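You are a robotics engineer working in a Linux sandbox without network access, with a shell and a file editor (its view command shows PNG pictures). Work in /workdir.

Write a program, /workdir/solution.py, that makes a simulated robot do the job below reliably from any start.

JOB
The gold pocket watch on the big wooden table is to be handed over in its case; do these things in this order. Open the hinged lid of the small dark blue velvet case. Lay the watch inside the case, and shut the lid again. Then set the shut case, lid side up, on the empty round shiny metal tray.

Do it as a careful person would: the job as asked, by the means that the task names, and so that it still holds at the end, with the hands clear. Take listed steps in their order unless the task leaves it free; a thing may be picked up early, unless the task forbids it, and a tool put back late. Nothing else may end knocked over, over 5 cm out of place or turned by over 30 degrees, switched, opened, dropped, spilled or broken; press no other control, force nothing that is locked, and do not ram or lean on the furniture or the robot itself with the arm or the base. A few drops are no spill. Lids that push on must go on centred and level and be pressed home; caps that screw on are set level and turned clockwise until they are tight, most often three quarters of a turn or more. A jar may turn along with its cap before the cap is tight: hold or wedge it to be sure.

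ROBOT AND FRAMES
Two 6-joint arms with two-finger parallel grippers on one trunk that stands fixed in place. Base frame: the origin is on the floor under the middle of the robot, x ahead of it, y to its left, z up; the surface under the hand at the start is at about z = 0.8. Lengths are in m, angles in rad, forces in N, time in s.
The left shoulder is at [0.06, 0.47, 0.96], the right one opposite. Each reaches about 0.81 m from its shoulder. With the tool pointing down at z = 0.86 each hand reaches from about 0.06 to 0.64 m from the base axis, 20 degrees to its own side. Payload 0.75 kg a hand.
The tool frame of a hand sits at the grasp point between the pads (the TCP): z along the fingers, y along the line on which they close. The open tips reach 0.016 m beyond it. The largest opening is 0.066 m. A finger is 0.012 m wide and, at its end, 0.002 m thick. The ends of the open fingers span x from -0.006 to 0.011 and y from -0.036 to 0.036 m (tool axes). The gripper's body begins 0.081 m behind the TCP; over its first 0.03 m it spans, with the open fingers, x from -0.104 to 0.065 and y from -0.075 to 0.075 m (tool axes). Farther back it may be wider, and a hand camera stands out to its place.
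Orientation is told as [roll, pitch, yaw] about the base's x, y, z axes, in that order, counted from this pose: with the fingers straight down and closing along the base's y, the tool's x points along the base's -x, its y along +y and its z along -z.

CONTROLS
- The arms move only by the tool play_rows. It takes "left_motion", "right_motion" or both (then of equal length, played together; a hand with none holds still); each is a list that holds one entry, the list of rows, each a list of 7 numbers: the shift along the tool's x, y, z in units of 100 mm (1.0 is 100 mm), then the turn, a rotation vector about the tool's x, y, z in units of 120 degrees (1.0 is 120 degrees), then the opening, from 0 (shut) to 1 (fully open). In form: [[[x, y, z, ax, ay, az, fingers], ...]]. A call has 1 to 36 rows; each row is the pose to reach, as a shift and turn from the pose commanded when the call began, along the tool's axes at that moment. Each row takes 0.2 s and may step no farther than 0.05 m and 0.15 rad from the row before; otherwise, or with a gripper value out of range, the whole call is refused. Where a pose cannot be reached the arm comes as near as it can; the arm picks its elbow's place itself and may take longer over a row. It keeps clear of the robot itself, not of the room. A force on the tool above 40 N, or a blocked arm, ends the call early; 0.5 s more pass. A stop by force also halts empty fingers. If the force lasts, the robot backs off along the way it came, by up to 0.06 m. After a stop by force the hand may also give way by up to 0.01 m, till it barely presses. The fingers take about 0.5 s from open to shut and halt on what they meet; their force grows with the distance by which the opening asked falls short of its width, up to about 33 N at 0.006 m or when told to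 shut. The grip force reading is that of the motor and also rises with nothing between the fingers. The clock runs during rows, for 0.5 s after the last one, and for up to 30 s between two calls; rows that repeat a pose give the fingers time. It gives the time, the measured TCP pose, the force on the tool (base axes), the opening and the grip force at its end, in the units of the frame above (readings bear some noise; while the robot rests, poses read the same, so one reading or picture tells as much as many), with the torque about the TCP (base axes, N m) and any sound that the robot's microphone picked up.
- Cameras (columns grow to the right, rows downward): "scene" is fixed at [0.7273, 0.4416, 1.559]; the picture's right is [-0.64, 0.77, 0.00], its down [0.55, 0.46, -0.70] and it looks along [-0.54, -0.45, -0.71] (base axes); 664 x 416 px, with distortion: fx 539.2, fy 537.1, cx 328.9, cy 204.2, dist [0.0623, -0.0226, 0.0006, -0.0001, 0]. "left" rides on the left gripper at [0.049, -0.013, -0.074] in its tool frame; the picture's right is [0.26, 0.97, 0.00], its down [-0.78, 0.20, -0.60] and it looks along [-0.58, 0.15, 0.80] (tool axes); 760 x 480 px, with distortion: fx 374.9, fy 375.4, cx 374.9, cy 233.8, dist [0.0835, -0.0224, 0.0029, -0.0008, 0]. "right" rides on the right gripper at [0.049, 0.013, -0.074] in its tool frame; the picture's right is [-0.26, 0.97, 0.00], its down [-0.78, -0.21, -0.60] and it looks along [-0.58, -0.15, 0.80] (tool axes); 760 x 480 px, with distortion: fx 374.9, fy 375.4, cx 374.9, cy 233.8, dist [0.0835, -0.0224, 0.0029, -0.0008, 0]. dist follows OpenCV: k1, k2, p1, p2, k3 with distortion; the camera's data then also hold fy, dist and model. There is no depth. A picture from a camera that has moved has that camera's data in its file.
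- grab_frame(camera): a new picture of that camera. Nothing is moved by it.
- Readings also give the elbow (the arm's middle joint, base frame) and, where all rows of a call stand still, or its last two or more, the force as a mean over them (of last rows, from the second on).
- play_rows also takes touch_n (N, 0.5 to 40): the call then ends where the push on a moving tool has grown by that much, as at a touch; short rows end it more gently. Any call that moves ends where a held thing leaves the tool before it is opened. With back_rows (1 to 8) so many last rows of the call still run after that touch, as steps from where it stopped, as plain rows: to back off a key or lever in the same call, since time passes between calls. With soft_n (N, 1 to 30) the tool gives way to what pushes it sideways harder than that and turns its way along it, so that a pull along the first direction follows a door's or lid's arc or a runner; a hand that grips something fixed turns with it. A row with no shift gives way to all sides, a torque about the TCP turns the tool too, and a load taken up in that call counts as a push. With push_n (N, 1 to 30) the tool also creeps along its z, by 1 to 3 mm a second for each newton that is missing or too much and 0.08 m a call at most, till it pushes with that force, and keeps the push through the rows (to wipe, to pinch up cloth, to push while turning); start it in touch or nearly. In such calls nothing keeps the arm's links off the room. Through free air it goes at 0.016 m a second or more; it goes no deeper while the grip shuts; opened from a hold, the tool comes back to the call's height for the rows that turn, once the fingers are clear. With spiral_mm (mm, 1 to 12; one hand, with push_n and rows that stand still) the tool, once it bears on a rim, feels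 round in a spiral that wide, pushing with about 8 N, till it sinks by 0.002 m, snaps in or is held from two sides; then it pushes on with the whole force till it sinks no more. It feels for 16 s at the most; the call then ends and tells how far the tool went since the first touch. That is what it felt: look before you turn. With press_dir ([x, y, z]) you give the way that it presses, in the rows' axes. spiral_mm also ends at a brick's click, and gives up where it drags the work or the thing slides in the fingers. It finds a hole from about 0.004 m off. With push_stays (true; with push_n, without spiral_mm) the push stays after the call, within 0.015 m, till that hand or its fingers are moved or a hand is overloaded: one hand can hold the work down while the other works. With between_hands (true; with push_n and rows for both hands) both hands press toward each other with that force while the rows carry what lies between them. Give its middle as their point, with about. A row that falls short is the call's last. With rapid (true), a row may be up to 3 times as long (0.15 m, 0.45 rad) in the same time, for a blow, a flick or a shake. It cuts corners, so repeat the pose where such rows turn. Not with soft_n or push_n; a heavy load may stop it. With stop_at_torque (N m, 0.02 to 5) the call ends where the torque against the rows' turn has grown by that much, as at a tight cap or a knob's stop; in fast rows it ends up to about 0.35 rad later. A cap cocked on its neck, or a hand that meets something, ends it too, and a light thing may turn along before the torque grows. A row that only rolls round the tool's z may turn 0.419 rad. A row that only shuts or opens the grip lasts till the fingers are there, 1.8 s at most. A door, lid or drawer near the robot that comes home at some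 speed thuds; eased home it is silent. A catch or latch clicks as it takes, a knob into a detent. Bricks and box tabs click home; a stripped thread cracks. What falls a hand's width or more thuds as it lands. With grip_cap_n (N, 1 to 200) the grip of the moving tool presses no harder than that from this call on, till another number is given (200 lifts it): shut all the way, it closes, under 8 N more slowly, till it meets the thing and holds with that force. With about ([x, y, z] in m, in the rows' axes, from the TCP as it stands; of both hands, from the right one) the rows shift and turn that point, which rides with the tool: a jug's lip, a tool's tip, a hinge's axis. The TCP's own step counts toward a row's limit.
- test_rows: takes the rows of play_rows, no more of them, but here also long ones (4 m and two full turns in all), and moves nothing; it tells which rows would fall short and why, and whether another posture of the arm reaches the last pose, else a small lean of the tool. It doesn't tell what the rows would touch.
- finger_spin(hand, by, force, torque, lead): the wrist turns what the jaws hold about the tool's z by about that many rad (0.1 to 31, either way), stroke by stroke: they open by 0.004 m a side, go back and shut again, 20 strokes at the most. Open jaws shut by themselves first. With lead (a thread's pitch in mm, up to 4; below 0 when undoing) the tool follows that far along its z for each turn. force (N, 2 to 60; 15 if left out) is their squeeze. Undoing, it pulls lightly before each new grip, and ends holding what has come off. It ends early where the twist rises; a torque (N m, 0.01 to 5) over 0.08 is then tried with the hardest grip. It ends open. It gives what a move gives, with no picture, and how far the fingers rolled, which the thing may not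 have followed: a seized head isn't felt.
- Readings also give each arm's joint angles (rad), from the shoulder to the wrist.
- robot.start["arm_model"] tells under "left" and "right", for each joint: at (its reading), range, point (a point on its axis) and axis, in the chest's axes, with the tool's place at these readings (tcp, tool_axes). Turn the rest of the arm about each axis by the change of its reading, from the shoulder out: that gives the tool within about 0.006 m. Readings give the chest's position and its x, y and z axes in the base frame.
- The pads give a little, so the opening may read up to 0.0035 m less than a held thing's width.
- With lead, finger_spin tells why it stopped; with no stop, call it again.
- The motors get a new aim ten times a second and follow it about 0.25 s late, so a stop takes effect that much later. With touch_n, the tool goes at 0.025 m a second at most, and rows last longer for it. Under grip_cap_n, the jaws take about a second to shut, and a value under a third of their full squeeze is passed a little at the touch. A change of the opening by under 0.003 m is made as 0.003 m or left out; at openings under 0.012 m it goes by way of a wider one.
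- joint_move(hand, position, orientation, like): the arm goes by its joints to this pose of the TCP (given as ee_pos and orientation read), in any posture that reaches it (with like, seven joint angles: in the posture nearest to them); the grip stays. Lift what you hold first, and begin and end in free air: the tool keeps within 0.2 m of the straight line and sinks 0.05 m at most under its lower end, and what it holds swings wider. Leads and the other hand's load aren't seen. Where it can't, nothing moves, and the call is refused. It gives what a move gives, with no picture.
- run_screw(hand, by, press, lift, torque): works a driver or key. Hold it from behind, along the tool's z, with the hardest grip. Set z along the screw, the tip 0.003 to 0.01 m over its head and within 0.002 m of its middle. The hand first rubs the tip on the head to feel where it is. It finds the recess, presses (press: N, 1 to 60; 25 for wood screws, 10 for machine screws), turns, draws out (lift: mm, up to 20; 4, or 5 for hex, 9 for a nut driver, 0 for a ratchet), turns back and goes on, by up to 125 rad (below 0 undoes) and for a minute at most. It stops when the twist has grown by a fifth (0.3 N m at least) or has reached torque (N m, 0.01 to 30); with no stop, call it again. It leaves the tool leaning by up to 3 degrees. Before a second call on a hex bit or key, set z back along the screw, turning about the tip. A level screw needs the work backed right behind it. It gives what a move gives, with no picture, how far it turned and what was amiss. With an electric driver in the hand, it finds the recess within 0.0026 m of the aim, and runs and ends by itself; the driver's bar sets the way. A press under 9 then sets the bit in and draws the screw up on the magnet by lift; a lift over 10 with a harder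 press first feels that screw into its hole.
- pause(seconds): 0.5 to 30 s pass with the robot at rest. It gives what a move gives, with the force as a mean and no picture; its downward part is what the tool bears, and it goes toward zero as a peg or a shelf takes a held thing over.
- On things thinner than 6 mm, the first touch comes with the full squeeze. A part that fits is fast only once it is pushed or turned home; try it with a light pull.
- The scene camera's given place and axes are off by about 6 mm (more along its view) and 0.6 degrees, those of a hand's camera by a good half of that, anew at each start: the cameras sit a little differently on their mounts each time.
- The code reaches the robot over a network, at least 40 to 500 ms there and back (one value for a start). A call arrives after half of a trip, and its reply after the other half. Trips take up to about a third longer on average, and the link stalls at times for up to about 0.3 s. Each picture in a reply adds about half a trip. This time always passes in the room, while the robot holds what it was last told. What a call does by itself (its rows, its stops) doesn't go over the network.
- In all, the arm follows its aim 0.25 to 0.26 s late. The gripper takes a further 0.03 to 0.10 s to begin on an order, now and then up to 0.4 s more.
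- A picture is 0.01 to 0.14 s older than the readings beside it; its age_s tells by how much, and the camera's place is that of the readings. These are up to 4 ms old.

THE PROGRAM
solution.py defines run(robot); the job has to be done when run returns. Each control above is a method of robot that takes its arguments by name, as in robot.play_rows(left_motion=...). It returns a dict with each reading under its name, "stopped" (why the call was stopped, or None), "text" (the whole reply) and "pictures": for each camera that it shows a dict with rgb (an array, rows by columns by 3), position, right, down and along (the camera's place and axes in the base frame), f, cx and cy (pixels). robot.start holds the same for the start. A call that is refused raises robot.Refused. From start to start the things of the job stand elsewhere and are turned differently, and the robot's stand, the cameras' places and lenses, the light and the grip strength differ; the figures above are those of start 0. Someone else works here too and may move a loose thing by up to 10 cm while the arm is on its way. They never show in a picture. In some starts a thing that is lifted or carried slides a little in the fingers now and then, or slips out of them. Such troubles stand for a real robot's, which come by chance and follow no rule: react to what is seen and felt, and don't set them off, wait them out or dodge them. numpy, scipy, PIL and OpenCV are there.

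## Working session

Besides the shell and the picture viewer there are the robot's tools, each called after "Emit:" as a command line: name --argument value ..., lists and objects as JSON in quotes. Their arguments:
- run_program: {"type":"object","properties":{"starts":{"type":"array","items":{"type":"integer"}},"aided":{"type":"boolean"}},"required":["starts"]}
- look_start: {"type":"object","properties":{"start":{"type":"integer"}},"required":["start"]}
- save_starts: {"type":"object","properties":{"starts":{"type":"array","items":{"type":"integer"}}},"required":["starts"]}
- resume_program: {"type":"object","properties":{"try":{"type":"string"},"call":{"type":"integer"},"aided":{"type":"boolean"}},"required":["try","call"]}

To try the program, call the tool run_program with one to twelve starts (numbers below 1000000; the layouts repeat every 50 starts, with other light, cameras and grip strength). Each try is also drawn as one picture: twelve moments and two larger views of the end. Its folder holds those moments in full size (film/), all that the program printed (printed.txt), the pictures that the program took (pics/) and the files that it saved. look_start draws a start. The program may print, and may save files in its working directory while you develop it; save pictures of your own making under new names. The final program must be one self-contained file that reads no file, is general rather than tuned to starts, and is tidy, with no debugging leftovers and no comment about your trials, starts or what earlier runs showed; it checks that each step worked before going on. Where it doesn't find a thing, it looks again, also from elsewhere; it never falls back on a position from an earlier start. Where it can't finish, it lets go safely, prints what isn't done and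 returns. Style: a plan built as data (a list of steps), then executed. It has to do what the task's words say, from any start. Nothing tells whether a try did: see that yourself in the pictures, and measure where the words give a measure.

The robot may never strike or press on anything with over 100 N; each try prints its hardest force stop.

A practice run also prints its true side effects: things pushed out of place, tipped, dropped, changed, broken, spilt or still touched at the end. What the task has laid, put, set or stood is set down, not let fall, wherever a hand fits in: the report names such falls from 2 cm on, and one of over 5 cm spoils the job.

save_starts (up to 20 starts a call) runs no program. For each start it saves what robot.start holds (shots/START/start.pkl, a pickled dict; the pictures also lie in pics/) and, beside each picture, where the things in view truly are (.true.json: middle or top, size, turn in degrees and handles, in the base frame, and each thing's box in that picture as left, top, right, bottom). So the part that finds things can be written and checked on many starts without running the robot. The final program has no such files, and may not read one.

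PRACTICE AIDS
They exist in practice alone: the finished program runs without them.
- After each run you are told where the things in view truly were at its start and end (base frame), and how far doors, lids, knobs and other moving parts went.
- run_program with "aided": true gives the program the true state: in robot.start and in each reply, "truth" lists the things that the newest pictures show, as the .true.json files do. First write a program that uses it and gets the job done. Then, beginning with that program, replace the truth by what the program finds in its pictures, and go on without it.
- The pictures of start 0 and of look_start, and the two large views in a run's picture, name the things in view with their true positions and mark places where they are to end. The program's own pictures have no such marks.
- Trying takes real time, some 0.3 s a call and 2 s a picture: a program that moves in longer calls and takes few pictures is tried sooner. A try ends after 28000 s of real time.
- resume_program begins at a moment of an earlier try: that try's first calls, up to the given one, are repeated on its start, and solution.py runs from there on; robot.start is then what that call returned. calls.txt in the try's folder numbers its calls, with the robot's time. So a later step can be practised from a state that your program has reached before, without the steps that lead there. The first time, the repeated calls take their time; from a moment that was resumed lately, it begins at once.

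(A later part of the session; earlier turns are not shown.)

```bash
cd /workdir && cat src/e_job.py
```

```text
# ---------------------------------------------------------------- the job

Hold = namedtuple("Hold", "load arm grasp width")

PARKED = np.array([0.0, -0.45, 2.0, 0.0, 1.57, 0.0])
# Spreads of a thing's position, tilts, yaw and lid angle.
FLAT = [0.02, 0.02, 0.0003, 0.002, 0.002, 0.3, 0.15]
ASKEW = [0.02, 0.02, 0.008, 0.2, 0.2, 0.3, 0.15]
IN_HAND = [0.003, 0.003, 0.003, 0.1, 0.1, 0.1]
UNTOUCHED = [0.0004, 0.0004, 0.0, 0.0, 0.0, 0.005]
NUDGED = [0.003, 0.003, 0.0, 0.0, 0.0, 0.04]
SHIFTED = [0.004, 0.004, 0.0, 0.0, 0.0, 0.06]
HANDLED = [0.004, 0.004, 0.0, 0.0, 0.0, 0.06, 0.08]


class Job:
    def __init__(self, robot):
        self.robot = robot
        self.belief = Belief()
        self.belief.assume("case", np.zeros(7), [1.0] * 6 + [0.001])
        self.arms = [Arm(robot, side, self.belief) for side in ("right", "left")]
        # The things whose place is known, whose facing is known, and that a hand has looked at.
        self.found, self.faced, self.inspected = set(), set(), set()
        self.table = Table(self.belief, self.found)
        self.planner = Planner(self.belief, self.arms, self.table)
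        self.held = None
        self.surveyed = self.packed = self.clear = False
        self.setbacks = 0
        self.chance = np.random.default_rng(0)

    # -- looking

    def view(self, arm=None, picture=None):
        """A picture from the arm's hand, or else of the scene, with the arms blanked out."""
        camera = arm.side if arm else "scene"
        view = View(picture or self.robot.grab_frame(camera=camera)["pictures"][camera], arm)
        for other in self.arms if arm is None else ():
            for body in arm_bodies(other):
                view.hide(view.pixels(self.belief, body), 6)
        return view

    def spread_at(self, name, values):
        """A thing lies flat on the table, unless it is on or against another."""
        touching = any(norm(values[:2] - self.belief[other][:2]) < RADII[name] + RADII[other] - 0.02
                       for other in self.found - {name})
        return ASKEW if touching else FLAT

    def track(self, name, view, trials):
        """The best fit near where a thing is believed to be. A trial is a spread and a leeway."""
        prior, best = self.belief.copy(), None
        for spread, leeway in trials:
            prior.loosen(name, spread)
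            fit = Fit(prior, view, MODELS[name], leeway)
            if best is None or fit.rating > best.rating + 0.05:
                best = fit
            if best.rating > 0.88:
                break
        return best

    def search(self, name, view, least, within):
        """The best fit that is rated over the least, within that distance of the believed place; or None."""
        model, fits = MODELS[name], []
        guesses = [values for values in model.guesses(view, self.belief)
                   if norm(values[:2] - self.belief[name][:2]) < within]
        for askew in (False, True):
            for values in guesses:
                belief = self.belief.copy()
                belief.assume(name, values, ASKEW if askew else self.spread_at(name, values))
                fit = Fit(belief, view, model, 0.018)
                alike = np.abs(wrap(fit.belief[name][5:] - self.belief[name][5:])).max() < 0.3
                least_seen = 0.7 if askew else model.least_seen if alike else 0.5
                margin = fit.rating - model.needed_share(view, fit.belief)
                if fit.seen > least_seen and fit.rating > least and margin > 0:
                    fits.append((margin, fit))
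            if fits:
                best = max(margin for margin, _ in fits)
                return next(fit for margin, fit in fits if margin > best - 0.1)
        return None

    def reconciled(self, name, view, anew):
        """A fit that blames the cameras for where a thing was found, if their errors allow that."""
        prior = self.belief.copy()
        prior.loosen(name, UNTOUCHED)
        fit = Fit(prior, view, MODELS[name], 0.003, anew.belief)
        return fit if fit.rating > anew.rating - 0.08 else None

    def look(self, name, view, widely=True):
        """Updates the belief of a thing. True if it is seen, False if it is gone, None if it is out of view."""
        if self.held:
            self.follow_load()
            for body in MODELS[self.held.load.name].bodies(self.belief[self.held.load.name]):
                view.hide(view.pixels(self.belief, body), 6)
        fit, missed, least, within = None, None, 0.0, np.inf
        if name in self.found:
            fit = self.track(name, view, ((UNTOUCHED, 0.003), (UNTOUCHED, 0.01), (SHIFTED, 0.016)))
            missed, least, within = (False, fit.rating + 0.22, np.inf) if fit.seen > 0.3 else (None, 0.8, 0.13)
        anew = self.search(name, view, least, within) if widely and not (fit and fit.rating > 0.78) else None
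        same = anew and name in self.found & self.inspected and self.reconciled(name, view, anew)
        if anew and not same:
            self.faced.discard(name)
        elif not (same or (fit and fit.rating > 0.5)):
            return missed
        self.belief.adopt((same or anew or fit).belief)
        self.found.add(name)
        if view.block != "scene":
            self.inspected.add(name)
        yaw = MODELS[name].facing(view, self.belief)
        if yaw is not None:
            self.belief.mean[self.belief.index[name][5]] = yaw
            self.faced.add(name)
        return True

    def vantages(self, name):
        """Arms and stances from which to look for a thing, the likeliest first."""
        spots = [self.belief[name][:2]] if name in self.found else []
        for spot in spots + [(0.38, -0.25), (0.38, -0.05), (0.38, 0.2), (0.52, -0.2), (0.52, 0.1), (0.28, 0.0)]:
            for arm in sorted(self.arms, key=lambda arm: norm(arm.shoulder[:2] - spot))[:1]:
                for turned in (0.0, 1.2):
                    heading = np.arctan2(*(arm.shoulder[:2] - spot)[::-1]) + turned
                    yield arm, arm.within_reach(backed([*spot, TABLE, heading, 0.15], 0.17))

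    def find(self, name):
        """Looks for a thing in the scene's picture with the arms away, then from the hands."""
        for arm in self.idle_arms():
            self.park(arm)
        if self.look(name, self.view()):
            return
        for arm, stance in self.vantages(name) if not self.held else ():
            if np.isfinite(arm.strain(stance)):
                self.travel(arm, stance)
                if self.look(name, self.view(arm)):
                    return
        raise Setback(f"the {name} is not to be seen")

    def take_stock(self, *names):
        """Makes sure of where these things are, and of what else is on the table."""
        for arm in self.idle_arms():
            if self.found.issuperset(names):
                self.rise(arm)
            else:
                self.park(arm)
        view = self.view()
        seen = {name: self.look(name, view) for name in MODELS if name != "watch" or not self.packed}
        self.table.survey(view)
        for name in names:
            if seen[name] is False or name not in self.found:
                self.find(name)

    def keep_in_sight(self, name, view, goal, closely):
        """Looks from the hand, or else from the scene, and tells of a thing that has been moved."""
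        before = goal()
        seen = self.look(name, view)
        if not seen and not closely:
            seen = self.look(name, self.view())
        if seen is False or (closely and not seen):
            self.found.discard(name)
            raise Setback(f"the {name} does not show where it was")
        change = before.twist_to(goal())
        if norm(change[:3]) > 0.04 or norm(change[3:]) > 0.35:
            raise Setback(f"the {name} is not as it was")

    # -- moving the empty hands

    def idle_arms(self):
        return [arm for arm in self.arms if not (self.held and self.held.arm is arm)]

    def rise(self, arm):
        """Draws the hand back along its fingers, and up."""
        stance = arm.stance
        if stance[2] < CRUISE - 0.02:
            clear = arm.within_reach(backed(stance, np.clip(TABLE + 0.05 - stance[2], 0.0, 0.05)))
            high = arm.within_reach(np.r_[clear[:2], CRUISE, clear[3], 0.5 * clear[4]])
            arm.follow(line(arm.pose, stance_pose(clear)) + line(stance_pose(clear), stance_pose(high)), 0.12)

    def glide(self, arm, posture):
        """Goes by the joints, high over the table."""
        self.rise(arm)
        share = np.linspace(0, 1, 16)[:, None]
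        path = arm.q + share * (posture - arm.q)
        while True:
            heights = [arm.pose_at(q).apply(TIP)[2] for q in path]
            if min(heights) > min(heights[0], heights[-1], CRUISE) - 0.003:
                return arm.run(path[1:], 0.3)
            path[:, 1:2] -= 0.03 * np.sin(np.pi * share)

    def park(self, arm):
        if np.abs(arm.q - PARKED).max() > 0.1:
            self.glide(arm, PARKED)

    def travel(self, arm, stance):
        for other in self.arms:
            if other is not arm:
                self.park(other)
        self.glide(arm, arm.postures(stance))

    def hover(self, arm, goal):
        """Goes to where the fingers point at a goal from high above it."""
        stance, options = stance_of(goal), []
        height = max(CRUISE - stance[2], 0.06)
        for kept in (1.0, 0.5, 0.0):
            lean = kept * stance[4]
            wanted = backed(np.r_[stance[:4], lean], height / np.cos(lean))
            able = arm.within_reach(wanted)
            options.append((arm.strain(able) + 50 * norm(able - wanted) - 0.5 * kept, able))
        cost, stance = min(options, key=lambda option: option[0])
        if not np.isfinite(cost):
            raise Setback(f"the {arm.side} arm cannot get over its goal")
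        self.travel(arm, stance)

    def close_in(self, arm, name, goal, stages, opening):
        """Brings the open fingers to a goal on a thing, in stages, with a look before each."""
        if norm(arm.pose.p - goal().p) > stages[0] + 0.01 or abs(wrap(arm.stance - stance_of(goal()))[3]) > 0.5:
            self.hover(arm, goal())
            self.keep_in_sight(name, self.view(arm), goal, False)
            arm.opening = opening
            arm.slide(stance_pose(arm.within_reach(stance_of(goal().backed(stages[0])))))
            self.keep_in_sight(name, self.view(arm), goal, True)
        arm.opening = opening
        for distance, tries, within in ((stages[1], 6, 0.0012), (0.0, 2, 0.002)):
            for _ in range(tries):
                arm.slide(goal().backed(distance), 0.06)
                self.keep_in_sight(name, self.view(arm), goal, True)
                miss = goal().backed(distance).local(arm.pose.p)
                if norm(miss * [0.6, 1.0, 0.3 if distance else 1.0]) < within:
                    break

    # -- carrying

    def follow_load(self):
        self.belief.assume(self.held.load.name, pose_values(self.held.arm.pose @ self.held.grasp), IN_HAND)

    def still_holds(self):
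        """Whether a load is in the fingers. One that has left them will have to be looked for."""
        if self.held and abs(self.held.arm.width - self.held.width) > 0.004:
            self.follow_load()
            self.found.discard(self.held.load.name)
            self.held = None
        return bool(self.held)

    def check_hold(self):
        """Makes sure that the load is still held, and measures how it sits. Gives the hand's view."""
        load, arm, grasp, _ = self.held
        if not self.still_holds():
            raise Setback(f"the {load.name} has left the fingers")
        self.follow_load()
        view = self.view(arm)
        fit = self.track(load.name, view, ((UNTOUCHED, 0.0015), (UNTOUCHED, 0.005), (IN_HAND, 0.018)))
        for sunk in (0.01, 0.02, 0.03) if fit.rating < 0.7 and load is CASE else ():
            self.belief.assume(load.name, pose_values((arm.pose @ grasp).raised(-sunk)), IN_HAND)
            lower = self.track(load.name, view, ((IN_HAND, 0.008),))
            fit = lower if lower.rating > fit.rating + 0.15 else fit
        if fit.rating < 0.35:
            self.put_down()
            raise Setback(f"the {load.name} does not show between the fingers")
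        values = fit.belief[load.name]
        yaw = MODELS[load.name].facing(view, fit.belief) if load is WATCH else None
        values[5] = values[5] if yaw is None else yaw
        tool = view.camera(fit.belief) @ view.mount.inverse()
        self.held = self.held._replace(grasp=tool.inverse() @ thing_pose(values))
        self.follow_load()
        if self.held.grasp.local(TIP)[2] > load.highest_hold:
            self.put_down()
            raise Setback(f"the {load.name} has slid down in the fingers")
        return view

    def pick(self, load, arm, grip):
        def goal():
            return self.belief.pose(load.name) @ stance_pose(grip)

        self.close_in(arm, load.name, goal, np.array(load.stages) / np.cos(grip[4]), load.opening)
        if not arm.take(load.width, load.force):
            self.belief.loosen(load.name, SHIFTED)
            raise Setback(f"the fingers did not take the {load.name} as they should")
        self.held = Hold(load, arm, arm.pose.inverse() @ self.belief.pose(load.name), arm.width)
        self.check_hold()

    def lift(self):
        """Raises the load to where it is carried."""
        arm, name = self.held.arm, self.held.load.name
        self.follow_load()
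        lowest = min(body[:, 2].min() for body in MODELS[name].bodies(self.belief[name]))
        if lowest < CARRY - 0.008:
            arm.slide(stance_pose(arm.within_reach(raised(arm.stance, CARRY - lowest))), 0.05, free=False)
        self.check_hold()

    def carry(self, place, holder):
        """Takes the load to above a place, which may be on another thing; looks at that on the way."""
        load, arm, grasp, _ = self.held
        for other in self.arms:
            if other is not arm:
                self.park(other)
        end = stance_of(place_pose(np.r_[place[:2], CARRY, place[3]]) @ grasp.inverse())
        points = np.r_[hand_points(load.width), grasp.apply(load.outline)]
        path = self.planner.route(arm, arm.stance, arm.within_reach(end), points, load.name)
        far = np.count_nonzero(np.maximum.accumulate(norm(path[::-1, :2] - end[:2], axis=1)) > 0.09)
        if holder and far > 3:
            arm.follow([stance_pose(stance) for stance in path[1:far]], 0.12)
            self.keep_in_sight(holder, self.view(arm), lambda: self.belief.pose(holder), False)
            path = path[far - 1:]
        arm.follow([stance_pose(stance) for stance in path[1:]], 0.1)

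    def set_down(self, place, holder):
        """Lowers the load onto a place, looking at it and at what takes it, and lets go."""
        arm, snug = self.held.arm, holder == "case"

        def frame():
            return self.belief.pose(holder) if holder else Pose(np.zeros(3), np.eye(3))

        within_holder = frame().inverse() @ place_pose(place)

        def observe():
            """Where the load is, and where it is to rest."""
            view = self.check_hold()
            if holder:
                self.keep_in_sight(holder, view, frame, snug)
            return arm.pose @ self.held.grasp, frame() @ within_holder

        here, there = observe()
        height, tries = (0.021, 6) if snug else (0.012, 1)
        for _ in range(tries):
            goal = there.raised(height) @ self.held.grasp.inverse()
            if snug and stance_of(goal)[4] < 0.0:
                raise Setback("the watch has tipped in the fingers")
            arm.slide(goal, 0.05)
            here, there = observe()
            if norm((there.raised(height).p - here.p) * [1.0, 1.0, 0.2]) < 0.0009:
                break
        # A load that touches swings between the pads, so the hand keeps its attitude.
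        attitude = (there @ self.held.grasp.inverse()).R
        for depth in np.linspace(0.001, 0.003, 7 if snug else 3):
            aim = way_into_case(here, there.p - depth * UP) if snug else there.p - depth * UP
            arm.slide(Pose(aim - attitude @ self.held.grasp.p, attitude), 0.03, free=False)
            if snug:
                self.belief.loosen(holder, NUDGED)
            here, there = observe()
            if here.p[2] - there.p[2] < 0.0012:
                break
        if snug and here.tilt > 0.2:
            raise Setback("the watch has caught on the case's rim")
        self.let_go()

    def put_down(self):
        """Sets the load down on whatever is right under it."""
        self.follow_load()
        arm, name = self.held.arm, self.held.load.name
        points = np.concatenate(MODELS[name].bodies(self.belief[name]))
        gap = (points[:, 2] - TABLE - self.table.heights([name])[self.table.cells(points)]).min()
        arm.slide(arm.pose.raised(-max(gap, 0.0)), 0.03, free=False)
        self.let_go()

    def let_go(self):
        load, arm = self.held.load, self.held.arm
        self.follow_load()
        values = self.belief[load.name][:6]
        spread = self.spread_at(load.name, values)
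        if spread is FLAT:
            values[2:5] = TABLE, 0.0, 0.0
        self.belief.assume(load.name, values, [0.004, 0.004, *spread[2:5], 0.1])
        self.held = None
        self.found.add(load.name)
        arm.grip(min(load.width + 0.007, FULL_OPENING))
        arm.slide(stance_pose(arm.within_reach(backed(arm.stance, 0.045))), 0.05, free=False)
        self.look(load.name, self.view(arm))

    def choose_move(self, load, goal, relay=True):
        if self.held:
            self.follow_load()
            starts = [(self.held.arm, stance_of(self.held.grasp.inverse())[None], np.zeros(1))]
        else:
            source = self.belief.place(load.name)[None]
            starts = [(arm, load.grips, self.planner.holding_costs(arm, load, source, load.grips)[0]
                       + 0.3 * self.setbacks * self.chance.random(len(load.grips))) for arm in self.arms]
        return self.planner.best_move(load, goal, starts, relay)

    def bring(self, load, goal, holder=None, relay=True):
        """Takes a thing to a goal, by way of places on the table where one grip cannot do it."""
        for _ in range(3):
            if not self.held:
                move = self.choose_move(load, goal, relay)
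                if move.arm is None:
                    self.found.discard(load.name)
                    raise Setback(f"the {load.name} is out of reach")
                self.pick(load, move.arm, move.grip)
            self.lift()
            if holder:
                self.look(holder, self.view())
            move = self.choose_move(load, goal, relay)
            if move.arm is None:
                raise Setback(f"there is no place for the {load.name}")
            self.carry(move.place, holder if move.final else None)
            self.set_down(move.place, holder if move.final else None)
            if move.final:
                return
            self.rise(move.arm)
        raise Setback(f"the {load.name} has not got to its place")

    # -- the lid

    def lid_costs(self, place):
        return [self.planner.working_costs(arm, place[None], LID_STANCES)[0] for arm in self.arms]

    def find_tab(self):
        """Looks at a long side of the shut case, to learn which of them has the tab."""
        options = []
        for flip in (0.0, np.pi):
            for lean in (0.25, 0.45):
                stance = placed(self.belief.place("case") + [0, 0, 0, flip], backed([0.03, 0.0, 0.02, 0.0, lean], 0.1))
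                options += [(arm.strain(stance) - lean + self.setbacks * self.chance.random(), arm, stance)
                            for arm in self.arms]
        for cost, arm, stance in sorted(options, key=lambda option: option[0]):
            if "case" not in self.faced and np.isfinite(cost):
                self.travel(arm, stance)
                self.look("case", self.view(arm))

    def swing_lid(self, target):
        """Pinches the tab and takes the lid round, in strokes with a fresh grip for each."""
        costs = self.lid_costs(self.belief.place("case"))
        if not np.isfinite(min(costs)):
            raise Setback("the lid is out of reach")
        arm = self.arms[int(np.argmin(costs))]
        for strokes in range(int(abs(target - self.belief.lid) / LID_STROKE) + 1, 0, -1):
            end = self.belief.lid + (target - self.belief.lid) / strokes
            pinch = tab_pinch(min(self.belief.lid, end))
            self.close_in(arm, "case", lambda: self.belief.pose("case") @ lid_frame(self.belief.lid) @ pinch,
                          (0.055, 0.022), TAB_OPENING)
            if not arm.take(2 * TAB_HALF[1], 10):
                self.belief.loosen("case", HANDLED)
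                raise Setback("the fingers did not take the tab")
            self.belief.loosen("case", HANDLED if self.belief.lid > 0.1 else NUDGED)
            self.look("case", self.view(arm), widely=False)
            case, angle = self.belief.pose("case"), self.belief.lid
            hold = (case @ lid_frame(angle)).inverse() @ arm.pose
            self.belief.loosen("case", HANDLED)
            try:
                arm.follow([case @ lid_frame(step) @ hold for step in np.linspace(angle, end, 9)[1:]], 0.05, False)
            finally:
                tab = case.local((arm.pose @ hold.inverse()).apply(TAB)) - HINGE
                self.belief.lid = np.arctan2(tab[2], tab[0]) - np.arctan2(*(TAB - HINGE)[[2, 0]])
            arm.grip(TAB_OPENING)
            arm.slide(arm.pose.backed(0.025), 0.06, free=False)
            self.keep_in_sight("case", self.view(arm), lambda: self.belief.pose("case"), True)

    # -- the steps

    def find_things(self):
        for arm in self.arms:
            self.view(arm, self.robot.start["pictures"][arm.side])
            arm.swing(arm.command)
        self.take_stock()
        # While an arm hides a thing, something else may pass for it.
        self.found.clear()
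        self.take_stock(*MODELS)
        self.surveyed = True

    def open_lid(self):
        if not self.held:
            self.take_stock("case")
            self.find_tab()
        if self.held or (self.belief.lid < 0.1 and self.case_stands_badly()):
            self.bring(CASE, self.planner.to_bench, relay=False)
        self.swing_lid(LID_OPEN)

    def case_stands_badly(self):
        """Whether the lid would be so much easier to work elsewhere that the case is worth moving."""
        gain = self.planner.bench_costs(self.belief.place("case")[None])[0] - Planner.RELAY
        return gain > 0 and gain > self.choose_move(CASE, self.planner.to_bench, relay=False).cost

    def lay_watch(self):
        if not self.held:
            self.take_stock("case", "watch")
        elif "case" not in self.found:
            self.find("case")
        if not self.lid_is_open():
            return
        if self.held or not self.watch_lies_inside():
            self.bring(WATCH, self.planner.into_case, "case")
        self.look_into_case()

    def look_into_case(self):
        stance = placed(self.belief.place("case"), np.array([0.005, 0.0, 0.065, 0.0, 0.1]))
        costs = [arm.strain(arm.within_reach(stance)) + 20 * norm(arm.stance[:3] - stance[:3]) for arm in self.arms]
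        arm = self.arms[int(np.argmin(costs))]
        if norm(arm.stance[:3] - stance[:3]) > 0.04:
            self.hover(arm, stance_pose(stance))
        arm.slide(stance_pose(arm.within_reach(stance)))
        view = self.view(arm)
        self.belief.loosen("case", HANDLED)
        self.belief.loosen("watch", IN_HAND)
        if not (self.look("case", view) and self.look("watch", view) and self.watch_lies_inside()):
            raise Setback("the watch does not lie in the case")
        self.packed = True
        self.found.discard("watch")

    def shut_lid(self):
        if self.setbacks:
            self.take_stock("case")
        self.swing_lid(0.0)

    def deliver_case(self):
        if not self.held:
            self.take_stock("case", "tray")
            self.find_tab()
        elif "tray" not in self.found:
            self.find("tray")
        if self.lid_is_shut():
            self.bring(CASE, self.planner.to_tray, "tray")
        elif self.belief.lid > 0.2:
            self.packed = False

    def withdraw(self):
        for arm in self.arms:
            self.park(arm)
        self.take_stock()
        self.clear = self.lid_is_shut() and self.case_is_on_tray()

    # -- their checks

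    def things_are_found(self):
        return self.surveyed

    def lid_is_open(self):
        return self.packed or self.belief.lid > LID_OPEN - 0.12

    def watch_lies_inside(self):
        watch = self.belief.pose("case").inverse() @ self.belief.pose("watch")
        return np.all(np.abs(watch.p - CASE_FLOOR * UP) < [0.005, 0.02, 0.003]) and watch.tilt < 0.12

    def watch_is_packed(self):
        return self.packed

    def lid_is_shut(self):
        return self.packed and self.belief.lid < 0.035

    def case_is_on_tray(self):
        case = self.belief.pose("tray").inverse() @ self.belief.pose("case")
        return not self.held and norm(case.p[:2]) < 0.032 and case.tilt < 0.12

    def hands_are_clear(self):
        return self.clear

    # -- setbacks

    def take_step(self, step):
        if self.still_holds() and self.held.load is not step.load:
            self.put_aside()
        step.act(self)

    def put_aside(self):
        """Sets the load on a free place of the table, or failing that, right where it is."""
        attempt("putting aside", self.bring, self.held.load, self.planner.to_table(self.held.load), None, False)
        if self.still_holds():
            self.put_down()

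    def recover(self, give_up=False):
        """Notes a load that is lost, puts down one that gives trouble, and draws the empty hands away."""
        self.setbacks += 1
        if self.still_holds() and (give_up or self.setbacks % 3 == 0):
            self.put_aside()
        for arm in self.idle_arms():
            if arm.opening < arm.width - 0.002 or arm.opening == 0:
                arm.grip(min(arm.width + 0.012, FULL_OPENING))
            if give_up:
                self.park(arm)
            else:
                self.rise(arm)


# ---------------------------------------------------------------- the plan

# A step has a name, the thing that it may carry, what it does, and the check of its result.
Step = namedtuple("Step", "name load act check")

PLAN = [
    Step("find the case, the watch and the tray", None, Job.find_things, Job.things_are_found),
    Step("open the lid", CASE, Job.open_lid, Job.lid_is_open),
    Step("lay the watch in the case", WATCH, Job.lay_watch, Job.watch_is_packed),
    Step("shut the lid", None, Job.shut_lid, Job.lid_is_shut),
    Step("set the case on the tray", CASE, Job.deliver_case, Job.case_is_on_tray),
    Step("take the hands away", None, Job.withdraw, Job.hands_are_clear),
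]
MOST_TRIES = 12


def attempt(label, action, *arguments):
    """Tells whether an action went through. A picture whose fit cannot be worked out is a setback, too."""
    try:
        action(*arguments)
    except (Setback, np.linalg.LinAlgError, cv2.error) as setback:
        print(f"{label}: {setback}")
        return False
    return True


def run(robot):
    """Always takes the first step whose result is not there, so what comes undone is done again."""
    job, tries = Job(robot), Counter()
    while True:
        undone = [step for step in PLAN if not step.check(job)]
        if not undone:
            print("Done: the watch is in its shut case on the tray.")
            return
        step = undone[0]
        if tries[step.name] == MOST_TRIES:
            attempt("letting go", job.recover, True)
            print("Not done:", "; ".join(step.name for step in undone))
            return
        job.setbacks = tries[step.name]
        tries[step.name] += 1
        if not attempt(step.name, job.take_step, step):
            attempt("recovering", job.recover)
```

```bash
cd /workdir && cat src/a_base.py && cat r1.py rp.py && cat src/z_dev.py
```

```text
"""Put the pocket watch into its case, shut the case and set it on the tray.

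A stance is where the fingertips are and how the hand stands over them: x, y, z, the heading
of the hand's camera side, and how far the hand leans that way. A place is x, y, z and yaw.
"""
from collections import Counter, namedtuple

import cv2
import numpy as np
from scipy.optimize import minimize
from scipy.spatial.transform import Rotation

TABLE = 0.8
UP = np.array([0.0, 0.0, 1.0])
POINTING_DOWN = np.diag([-1.0, 1.0, -1.0])
JOINTS = [0, 1, 3, 4, 5, 6]             # the readings list seven joints; the third is fixed
FULL_OPENING = 0.066
TIP = np.array([0.0025, 0.0, 0.0157])   # middle of the fingertips, in the tool frame

# The case's frame: origin under its middle, x from the hinge to the tab, y along the hinge.
CASE_HALF = np.array([0.030, 0.045])
CASE_WALL = 0.005
CASE_FLOOR = 0.006
BASE_HEIGHT = 0.022
LID_TOP = 0.0353
HINGE = np.array([-0.030, 0.0, BASE_HEIGHT])
TAB = np.array([0.034, 0.0, 0.024])
TAB_HALF = np.array([0.004, 0.008, 0.0015])
LID_OPEN = np.radians(97)

# The watch's frame: origin under its middle, x toward the bow. It is widest at half height.
WATCH_RADIUS = 0.024
WATCH_HEIGHT = 0.012
DIAL_RADIUS = 0.02015
BOW = np.array([0.031, 0.0, 0.006])
BOW_RADIUS = 0.0075

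TRAY_RADIUS = 0.095
TRAY_RIM = 0.015
TRAY_FLOOR = 0.004


class Setback(Exception):
    """Something did not work out; it may be tried again."""


# ---------------------------------------------------------------- geometry

def turn(vector):
    return cv2.Rodrigues(np.asarray(vector, float))[0]


def turn_of(matrix):
    return Rotation.from_matrix(matrix).as_rotvec()


def wrap(angle):
    return (angle + np.pi) % (2 * np.pi) - np.pi


def norm(vector, axis=None):
    return np.linalg.norm(vector, axis=axis)


def vectors(*components):
    return np.stack(np.broadcast_arrays(*components), axis=-1)


def dot(first, second):
    return (first * second).sum(axis=-1)


def circle(radius, height, count=24):
    angles = np.linspace(0, 2 * np.pi, count, endpoint=False)
    return vectors(radius * np.cos(angles), radius * np.sin(angles), height)


class Pose:
    def __init__(self, position, axes):
        self.p = np.asarray(position, float)
        self.R = np.asarray(axes, float)

    def __matmul__(self, other):
        return Pose(self.p + self.R @ other.p, self.R @ other.R)

    def inverse(self):
        return Pose(-self.R.T @ self.p, self.R.T)

    def apply(self, points):
        return np.asarray(points, float) @ self.R.T + self.p

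    def local(self, points):
        return (np.asarray(points, float) - self.p) @ self.R

    def raised(self, height):
        return Pose(self.p + height * UP, self.R)

    def backed(self, distance):
        return Pose(self.p - distance * self.R[:, 2], self.R)

    def nudged(self, twist):
        return Pose(self.p + twist[:3], turn(twist[3:]) @ self.R)

    def twist_to(self, other):
        return np.r_[other.p - self.p, turn_of(other.R @ self.R.T)]

    @property
    def tilt(self):
        return np.arccos(np.clip(self.R[2, 2], -1, 1))


def line(start, end, spacing=0.02):
    twist = start.twist_to(end)
    count = int(max(norm(twist[:3]) / spacing, norm(twist[3:]) / 0.15)) + 1
    return [start.nudged(twist * k / count) for k in range(1, count + 1)]


def thing_pose(values):
    """A thing's pose from its position, two tilts and yaw."""
    return Pose(values[:3], turn([values[3], values[4], 0.0]) @ turn(values[5] * UP))


def pose_values(pose):
    lean = np.cross(UP, pose.R[:, 2])
    lean *= pose.tilt / max(norm(lean), 1e-9)
    level = turn(-lean) @ pose.R
    return np.r_[pose.p, lean[:2], np.arctan2(level[1, 0], level[0, 0])]


def place_pose(place):
    return Pose(place[:3], turn(place[3] * UP))


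def lid_frame(angle):
    """Takes points of the shut lid to where they are at that angle, in the case's frame."""
    axes = turn([0.0, -angle, 0.0])
    return Pose(HINGE - axes @ HINGE, axes)


def stance_axes(stances):
    """The tool's axes, as columns, for an array of stances."""
    cos, sin = np.cos(stances[..., 3]), np.sin(stances[..., 3])
    upright, lean = np.cos(stances[..., 4]), np.sin(stances[..., 4])
    return vectors(vectors(cos * upright, sin * upright, -lean), vectors(sin, -cos, 0.0),
                   vectors(-cos * lean, -sin * lean, -upright))


def stance_pose(stance):
    axes = stance_axes(np.asarray(stance, float))
    return Pose(stance[:3] - axes @ TIP, axes)


def stance_of(pose):
    heading = np.arctan2(pose.R[0, 1], -pose.R[1, 1])
    lean = -pose.R[:2, 2] @ [np.cos(heading), np.sin(heading)]
    return np.r_[pose.apply(TIP), heading, np.arctan2(lean, -pose.R[2, 2])]


def placed(places, stances):
    """Stances in a thing's frame as they are with the thing at these places."""
    x, y, z, yaw = np.moveaxis(np.asarray(places), -1, 0)
    ahead, aside, height, heading, lean = np.moveaxis(np.asarray(stances), -1, 0)
    return vectors(x + np.cos(yaw) * ahead - np.sin(yaw) * aside,
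                   y + np.sin(yaw) * ahead + np.cos(yaw) * aside, z + height, yaw + heading, lean)


def backed(stances, distance):
    result = np.array(stances, float)
    result[..., :3] -= distance * stance_axes(result)[..., 2]
    return result


def raised(stances, height):
    return stances + height * np.eye(5)[2]


# ---------------------------------------------------------------- what is believed

class Belief:
    """One Gaussian over the arms' errors, the scene camera's error and the things' poses."""

    ARM_SPREAD = [0.008] * 3 + [0.045] * 3 + [0.004, 0.004, 0.002] + [0.0015] * 3
    SLACK = np.array([0.0012] * 3 + [0.005] * 3)
    BLOCKS = {
        "left": ARM_SPREAD + list(SLACK),       # joint offsets, base shift, tool shift, slack
        "right": ARM_SPREAD + list(SLACK),
        "scene": [0.005] * 3 + [0.008] * 3,
        "case": [1.0] * 7,                      # position, two tilts, yaw, lid angle
        "watch": [1.0] * 6,
        "tray": [1.0] * 6,
    }

    def __init__(self):
        ends = np.cumsum([len(block) for block in self.BLOCKS.values()])
        self.index = {name: np.arange(end - len(block), end)
                      for (name, block), end in zip(self.BLOCKS.items(), ends)}
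        self.cov = np.diag(np.concatenate(list(self.BLOCKS.values())) ** 2)
        self.mean = np.zeros(len(self.cov))

    def __getitem__(self, name):
        return self.mean[self.index[name]]

    def copy(self):
        other = Belief()
        other.adopt(self)
        return other

    def adopt(self, other):
        self.mean, self.cov = other.mean.copy(), other.cov.copy()

    def pose(self, name):
        return thing_pose(self[name])

    def place(self, name):
        return self[name][[0, 1, 2, 5]]

    @property
    def lid(self):
        return self["case"][6]

    @lid.setter
    def lid(self, angle):
        self.mean[self.index["case"][6]] = angle

    def assume(self, name, values, spread):
        """Sets the leading values of a block anew."""
        index = self.index[name][:len(values)]
        self.mean[index] = values
        self.cov[index, :] = self.cov[:, index] = 0
        self.cov[index, index] = np.square(spread[:len(values)])

    def loosen(self, name, spread):
        index = self.index[name][:len(spread)]
        self.cov[index, index] += np.square(spread[:len(index)])

    def arm_moved(self, side, amount):
        """What the joint offsets don't explain is forgotten as the posture changes."""
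        index = self.index[side][12:]
        kept = np.exp(-amount)
        self.mean[index] *= kept
        self.cov[index, :] *= kept
        self.cov[:, index] *= kept
        self.cov[index, index] += (1 - kept ** 2) * self.SLACK ** 2


import rp,pickle,numpy as np,sys
np.set_printoptions(precision=3,suppress=True,linewidth=180)
S=rp.core(); run='runs/026_start6029'; start,log=rp.load(run); job=rp.job_of(S,start)
p=pickle.load(open(run+'/priors.pkl','rb'))[-1]
v=rp.view_at(S,job,log,p[0]); job.belief.mean,job.belief.cov=p[3].copy(),p[4].copy(); job.found|=p[5]; job.table.survey(v)
pl=job.belief.place('case'); print(pl,'shoulder',job.arms[0].shoulder,job.arms[0].upper_arm+job.arms[0].forearm,job.arms[0].hand)
a=job.arms[0]; st=S.placed(pl,S.CASE.grips)
for g,s in zip(S.CASE.grips,st): print(g[:3],np.degrees(g[3:]).round(),'reach',S.norm(a.wrists(s)).round(3),S.norm(a.wrists(S.backed(s,.045))).round(3),a.strain(s))
print('lid reach',S.norm(a.wrists(S.placed(pl,S.LID_STANCES)),axis=1))
"""replay helpers: load a run's log; rebuild views"""
import pickle,sys,numpy as np,cv2,types
def core(parts=('a_base','b_arm','c_see','d_plan','e_job')):
    m=types.ModuleType('S'); exec(compile(''.join(open(f'/workdir/src/{p}.py').read() for p in parts),'S','exec'),m.__dict__); return m
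class Rob:
    def __init__(s,start): s.start=start
def load(run):
    start,log=pickle.load(open(run+'/log.pkl','rb')); return start,log
def pic(log,n):
    r=log[n-1][2]; (c,p),=r['pictures'].items(); return c,{**p,'rgb':cv2.imdecode(p['rgb'],-1)}
def truth(log,n): return {t['name']:t for t in log[n-1][2].get('truth') or []}
def view_at(S,job,log,n):
    for k in range(n-1,-1,-1):
        if 'right_ee_pos' in log[k][2]:
            for a in job.arms: a.take_readings(log[k][2])
            break
    c,p=pic(log,n)
    return job.view(None if c=='scene' else [a for a in job.arms if a.side==c][0],p)
def job_of(S,start):
    job=S.Job(Rob(start))
    for a in job.arms: job.view(a,start['pictures'][a.side])
    return job


# ---- DEV
import pickle as _pk, time as _tm, traceback as _tb
np.set_printoptions(precision=1,suppress=True,linewidth=200)
_T=open('trace.txt','w')
def say(*a): print(*a,file=_T,flush=True)
def TR(r,n):
    for t in r.get('truth') or []:
        if t['name']==n: return t
class Spy:
    def __init__(s,robot):
        s.r=robot; s.start=robot.start; s.Refused=robot.Refused; s.log=[]; s.last=robot.start; s.n=0; s.truth=robot.start; s.known={t['name']+str(i):t for i,t in enumerate(s.start.get('truth') or [])}; s.priors=[]; s.near=(1,'')
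    def __getattr__(s,name):
        def f(**k):
            r=getattr(s.r,name)(**k); s.n+=1
            if 't' in r: s.last=r
            s.truth=r
            for t in r.get('truth') or []: s.known[t['name']+str(np.round(t.get('centre',[0]),2))]=t
            q={a:b for a,b in r.items() if a not in('text','pictures')}
            if r.get('pictures'):
                q['pictures']={c:{**p,'rgb':cv2.imencode('.png',p['rgb'])[1]} for c,p in r['pictures'].items()}
            s.log.append((name,k,q))
            snd=[l for l in r['text'].split('\n') if 'sound' in l or 'heard' in l]
            if r.get('stopped') or snd: say('  !!',s.n,r.get('stopped'),snd)
            return r
        return f
    def save(s): _pk.dump((s.start,s.log),open('log.pkl','wb')); _pk.dump(s.priors,open('priors.pkl','wb'))
NAMES={'case':('velvet jewel case',-90),'watch':('pocket watch',90),'tray':('tarnished salver',0)}
def mm(v): return '['+' '.join(f'{1000*x:.1f}' for x in v)+']'
def dg(v): return '['+' '.join(f'{np.degrees(x):.1f}' for x in np.atleast_1d(v))+']'
def vs(job,name):
    v=job.belief[name]; s=f'{name} {mm(v[:3])} tilt{dg(v[3:5])} yaw{dg(wrap(v[5]))}'+(f' lid{dg(v[6])}' if name=='case' else '')
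    t=TR(job.robot.truth,NAMES[name][0])
    if t:
        c=job.belief.pose(name).apply([0,0,{'case':.011,'watch':.006,'tray':.008}[name]])
        s+=f" ERR{mm(c-t['centre'])}"+(f" {dg(wrap(v[5]-np.radians(t['yaw']+NAMES[name][1])))}" if name!='tray' else '')+f" ttilt {t['tilt']}"
        l=TR(job.robot.truth,'jewel case lid')
        if name=='case' and l: s+=f" tlid {l['now']}"
    return s
def draw(view,fit,tag):
    im=cv2.cvtColor(view.image.astype('u1'),cv2.COLOR_RGB2BGR)
    if fit is not None and hasattr(fit,'pixels'):
        for p,g in zip(fit.pixels,fit.good): cv2.circle(im,tuple(np.int32(p*16)),14,(0,255,0) if g else (0,0,255),-1,cv2.LINE_AA,4)
    cs,_=cv2.findContours(view.hidden,cv2.RETR_LIST,cv2.CHAIN_APPROX_SIMPLE);cv2.drawContours(im,cs,-1,(255,128,0),1)
    cv2.imwrite(f'd{tag}.jpg',im)
_fits=[];_depth=[0]
_fi=Fit.__init__
def _fit(s,*a,**k): _fi(s,*a,**k); _fits.append(s)
Fit.__init__=_fit
def _head(job): return f"{job.robot.n:3d} {job.robot.last['t']:5.0f} "+' '*_depth[0]
def _fs(): return ' '.join(f'{f.share:.2f}/{f.seen:.2f}/{f.strain:.1f}' for f in _fits[:5])
def _wrap(name):
    old=getattr(Job,name)
    def new(job,*a,**k):
        if name in('look','check_hold'):
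            _fits.clear(); r='X'; view=a[1] if name=='look' else None
            nm=a[0] if name=='look' else job.held.load.name
            job.robot.priors.append((job.robot.n,name,nm,job.belief.mean.copy(),job.belief.cov.copy(),set(job.found),job.held and (job.held.load.name,job.held.arm.side,job.held.grasp.p,job.held.grasp.R,job.held.width),[x.mount and (x.mount.p,x.mount.R) for x in job.arms]))
            try:
                r=old(job,*a,**k); return r
            finally:
                view=view or job._view
                ex=''
                if name=='check_hold' and job.held: g=job.held.grasp.inverse(); st=stance_of(g); ex=f' grip{mm(st[:3])}{dg(st[3:])} w{1000*job.held.arm.width:.1f}'
                say(_head(job)+f"{name[:5]} {view.block} {r if name=='look' else ''} {_fs()} {vs(job,nm)}{ex}")
                draw(view,max(_fits,key=lambda f:f.share) if _fits else None,f'{job.robot.n:03d}_{view.block}_{nm}')
        if name=='view':
            job._view=old(job,*a,**k); return job._view
        if name=='choose_move':
            t=_tm.time(); m=old(job,*a,**k)
            say(_head(job)+f"move {a[0].name} cost {m.cost:.1f} "+(f"{m.arm.side} grip{mm(m.grip[:3])}{dg(m.grip[3:])} to{mm(m.place[:3])}{dg(m.place[3])} final {m.final}" if m.arm else '')+f' ({_tm.time()-t:.1f}s)')
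            return m
        say(_head(job)+name+' '+' '.join(x.side if isinstance(x,Arm) else x if isinstance(x,str) else x.name if isinstance(x,Load) else '' for x in a))
        _depth[0]+=1
        try: return old(job,*a,**k)
        finally: _depth[0]-=1
    setattr(Job,name,new)
for _n in 'view look check_hold choose_move find close_in pick lift carry set_down let_go swing_lid find_tab recover hover put_down look_into_case'.split(): _wrap(_n)
_run0=Arm.run
def _arun(arm,postures,speed,free=True):
    P=np.concatenate([arm.pose_at(q).apply(hand_points(arm.width)) for q in postures]); near=(1,'')
    for t in arm.robot.known.values():
        if 'foot_top_z' in t and t['name'] not in [x[0] for x in NAMES.values()] and t['size'][0]<1.3*t['size'][1]:
            d=np.hypot(np.maximum(norm(P[:,:2]-t['centre'][:2],axis=1)-t['size'][0]/2,0),np.maximum(P[:,2]-t['foot_top_z'][1],0)).min()
            near=min(near,(round(float(d),3),t['name']))
    if near[0]<0.015: say('  !! near',arm.robot.n+1,near)
    arm.robot.near=min(arm.robot.near,near)
    try: _run0(arm,postures,speed,free)
    finally:
        r=arm.robot; g=arm.pose_at(postures[-1]); e=g.inverse()@arm.pose; st=arm.stance
        say(f"{r.n:3d} {r.last['t']:5.0f} "+' '*_depth[0]+f"> {arm.side} {mm(st[:3])}{dg(st[3:])} miss{mm(arm.pose.p-g.p)} q{mm(arm.q-postures[-1])} F{np.array(r.last[arm.side+'_contact_force'])}")
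Arm.run=_arun
_grip0=Arm.grip
def _agrip(arm,*a,**k):
    _grip0(arm,*a,**k); r=arm.robot
    say(f"{r.n:3d} {r.last['t']:5.0f} "+' '*_depth[0]+f"grip {a} -> {1000*arm.width:.1f} f {r.last[arm.side+'_finger_force']}")
Arm.grip=_agrip
_print=print
def print(*a,**k):
    _print(*a,**k)
    if 'file' not in k: _print('##',*a,file=_T,flush=True)
_main=run
def run(robot):
    spy=Spy(robot); t=_tm.time()
    try: _main(spy)
    except Exception: print(_tb.format_exc()[-900:])
    finally: spy.save()
    print(f"calls {spy.n} t {spy.last['t']:.0f} real {_tm.time()-t:.0f} near {spy.near}")
```

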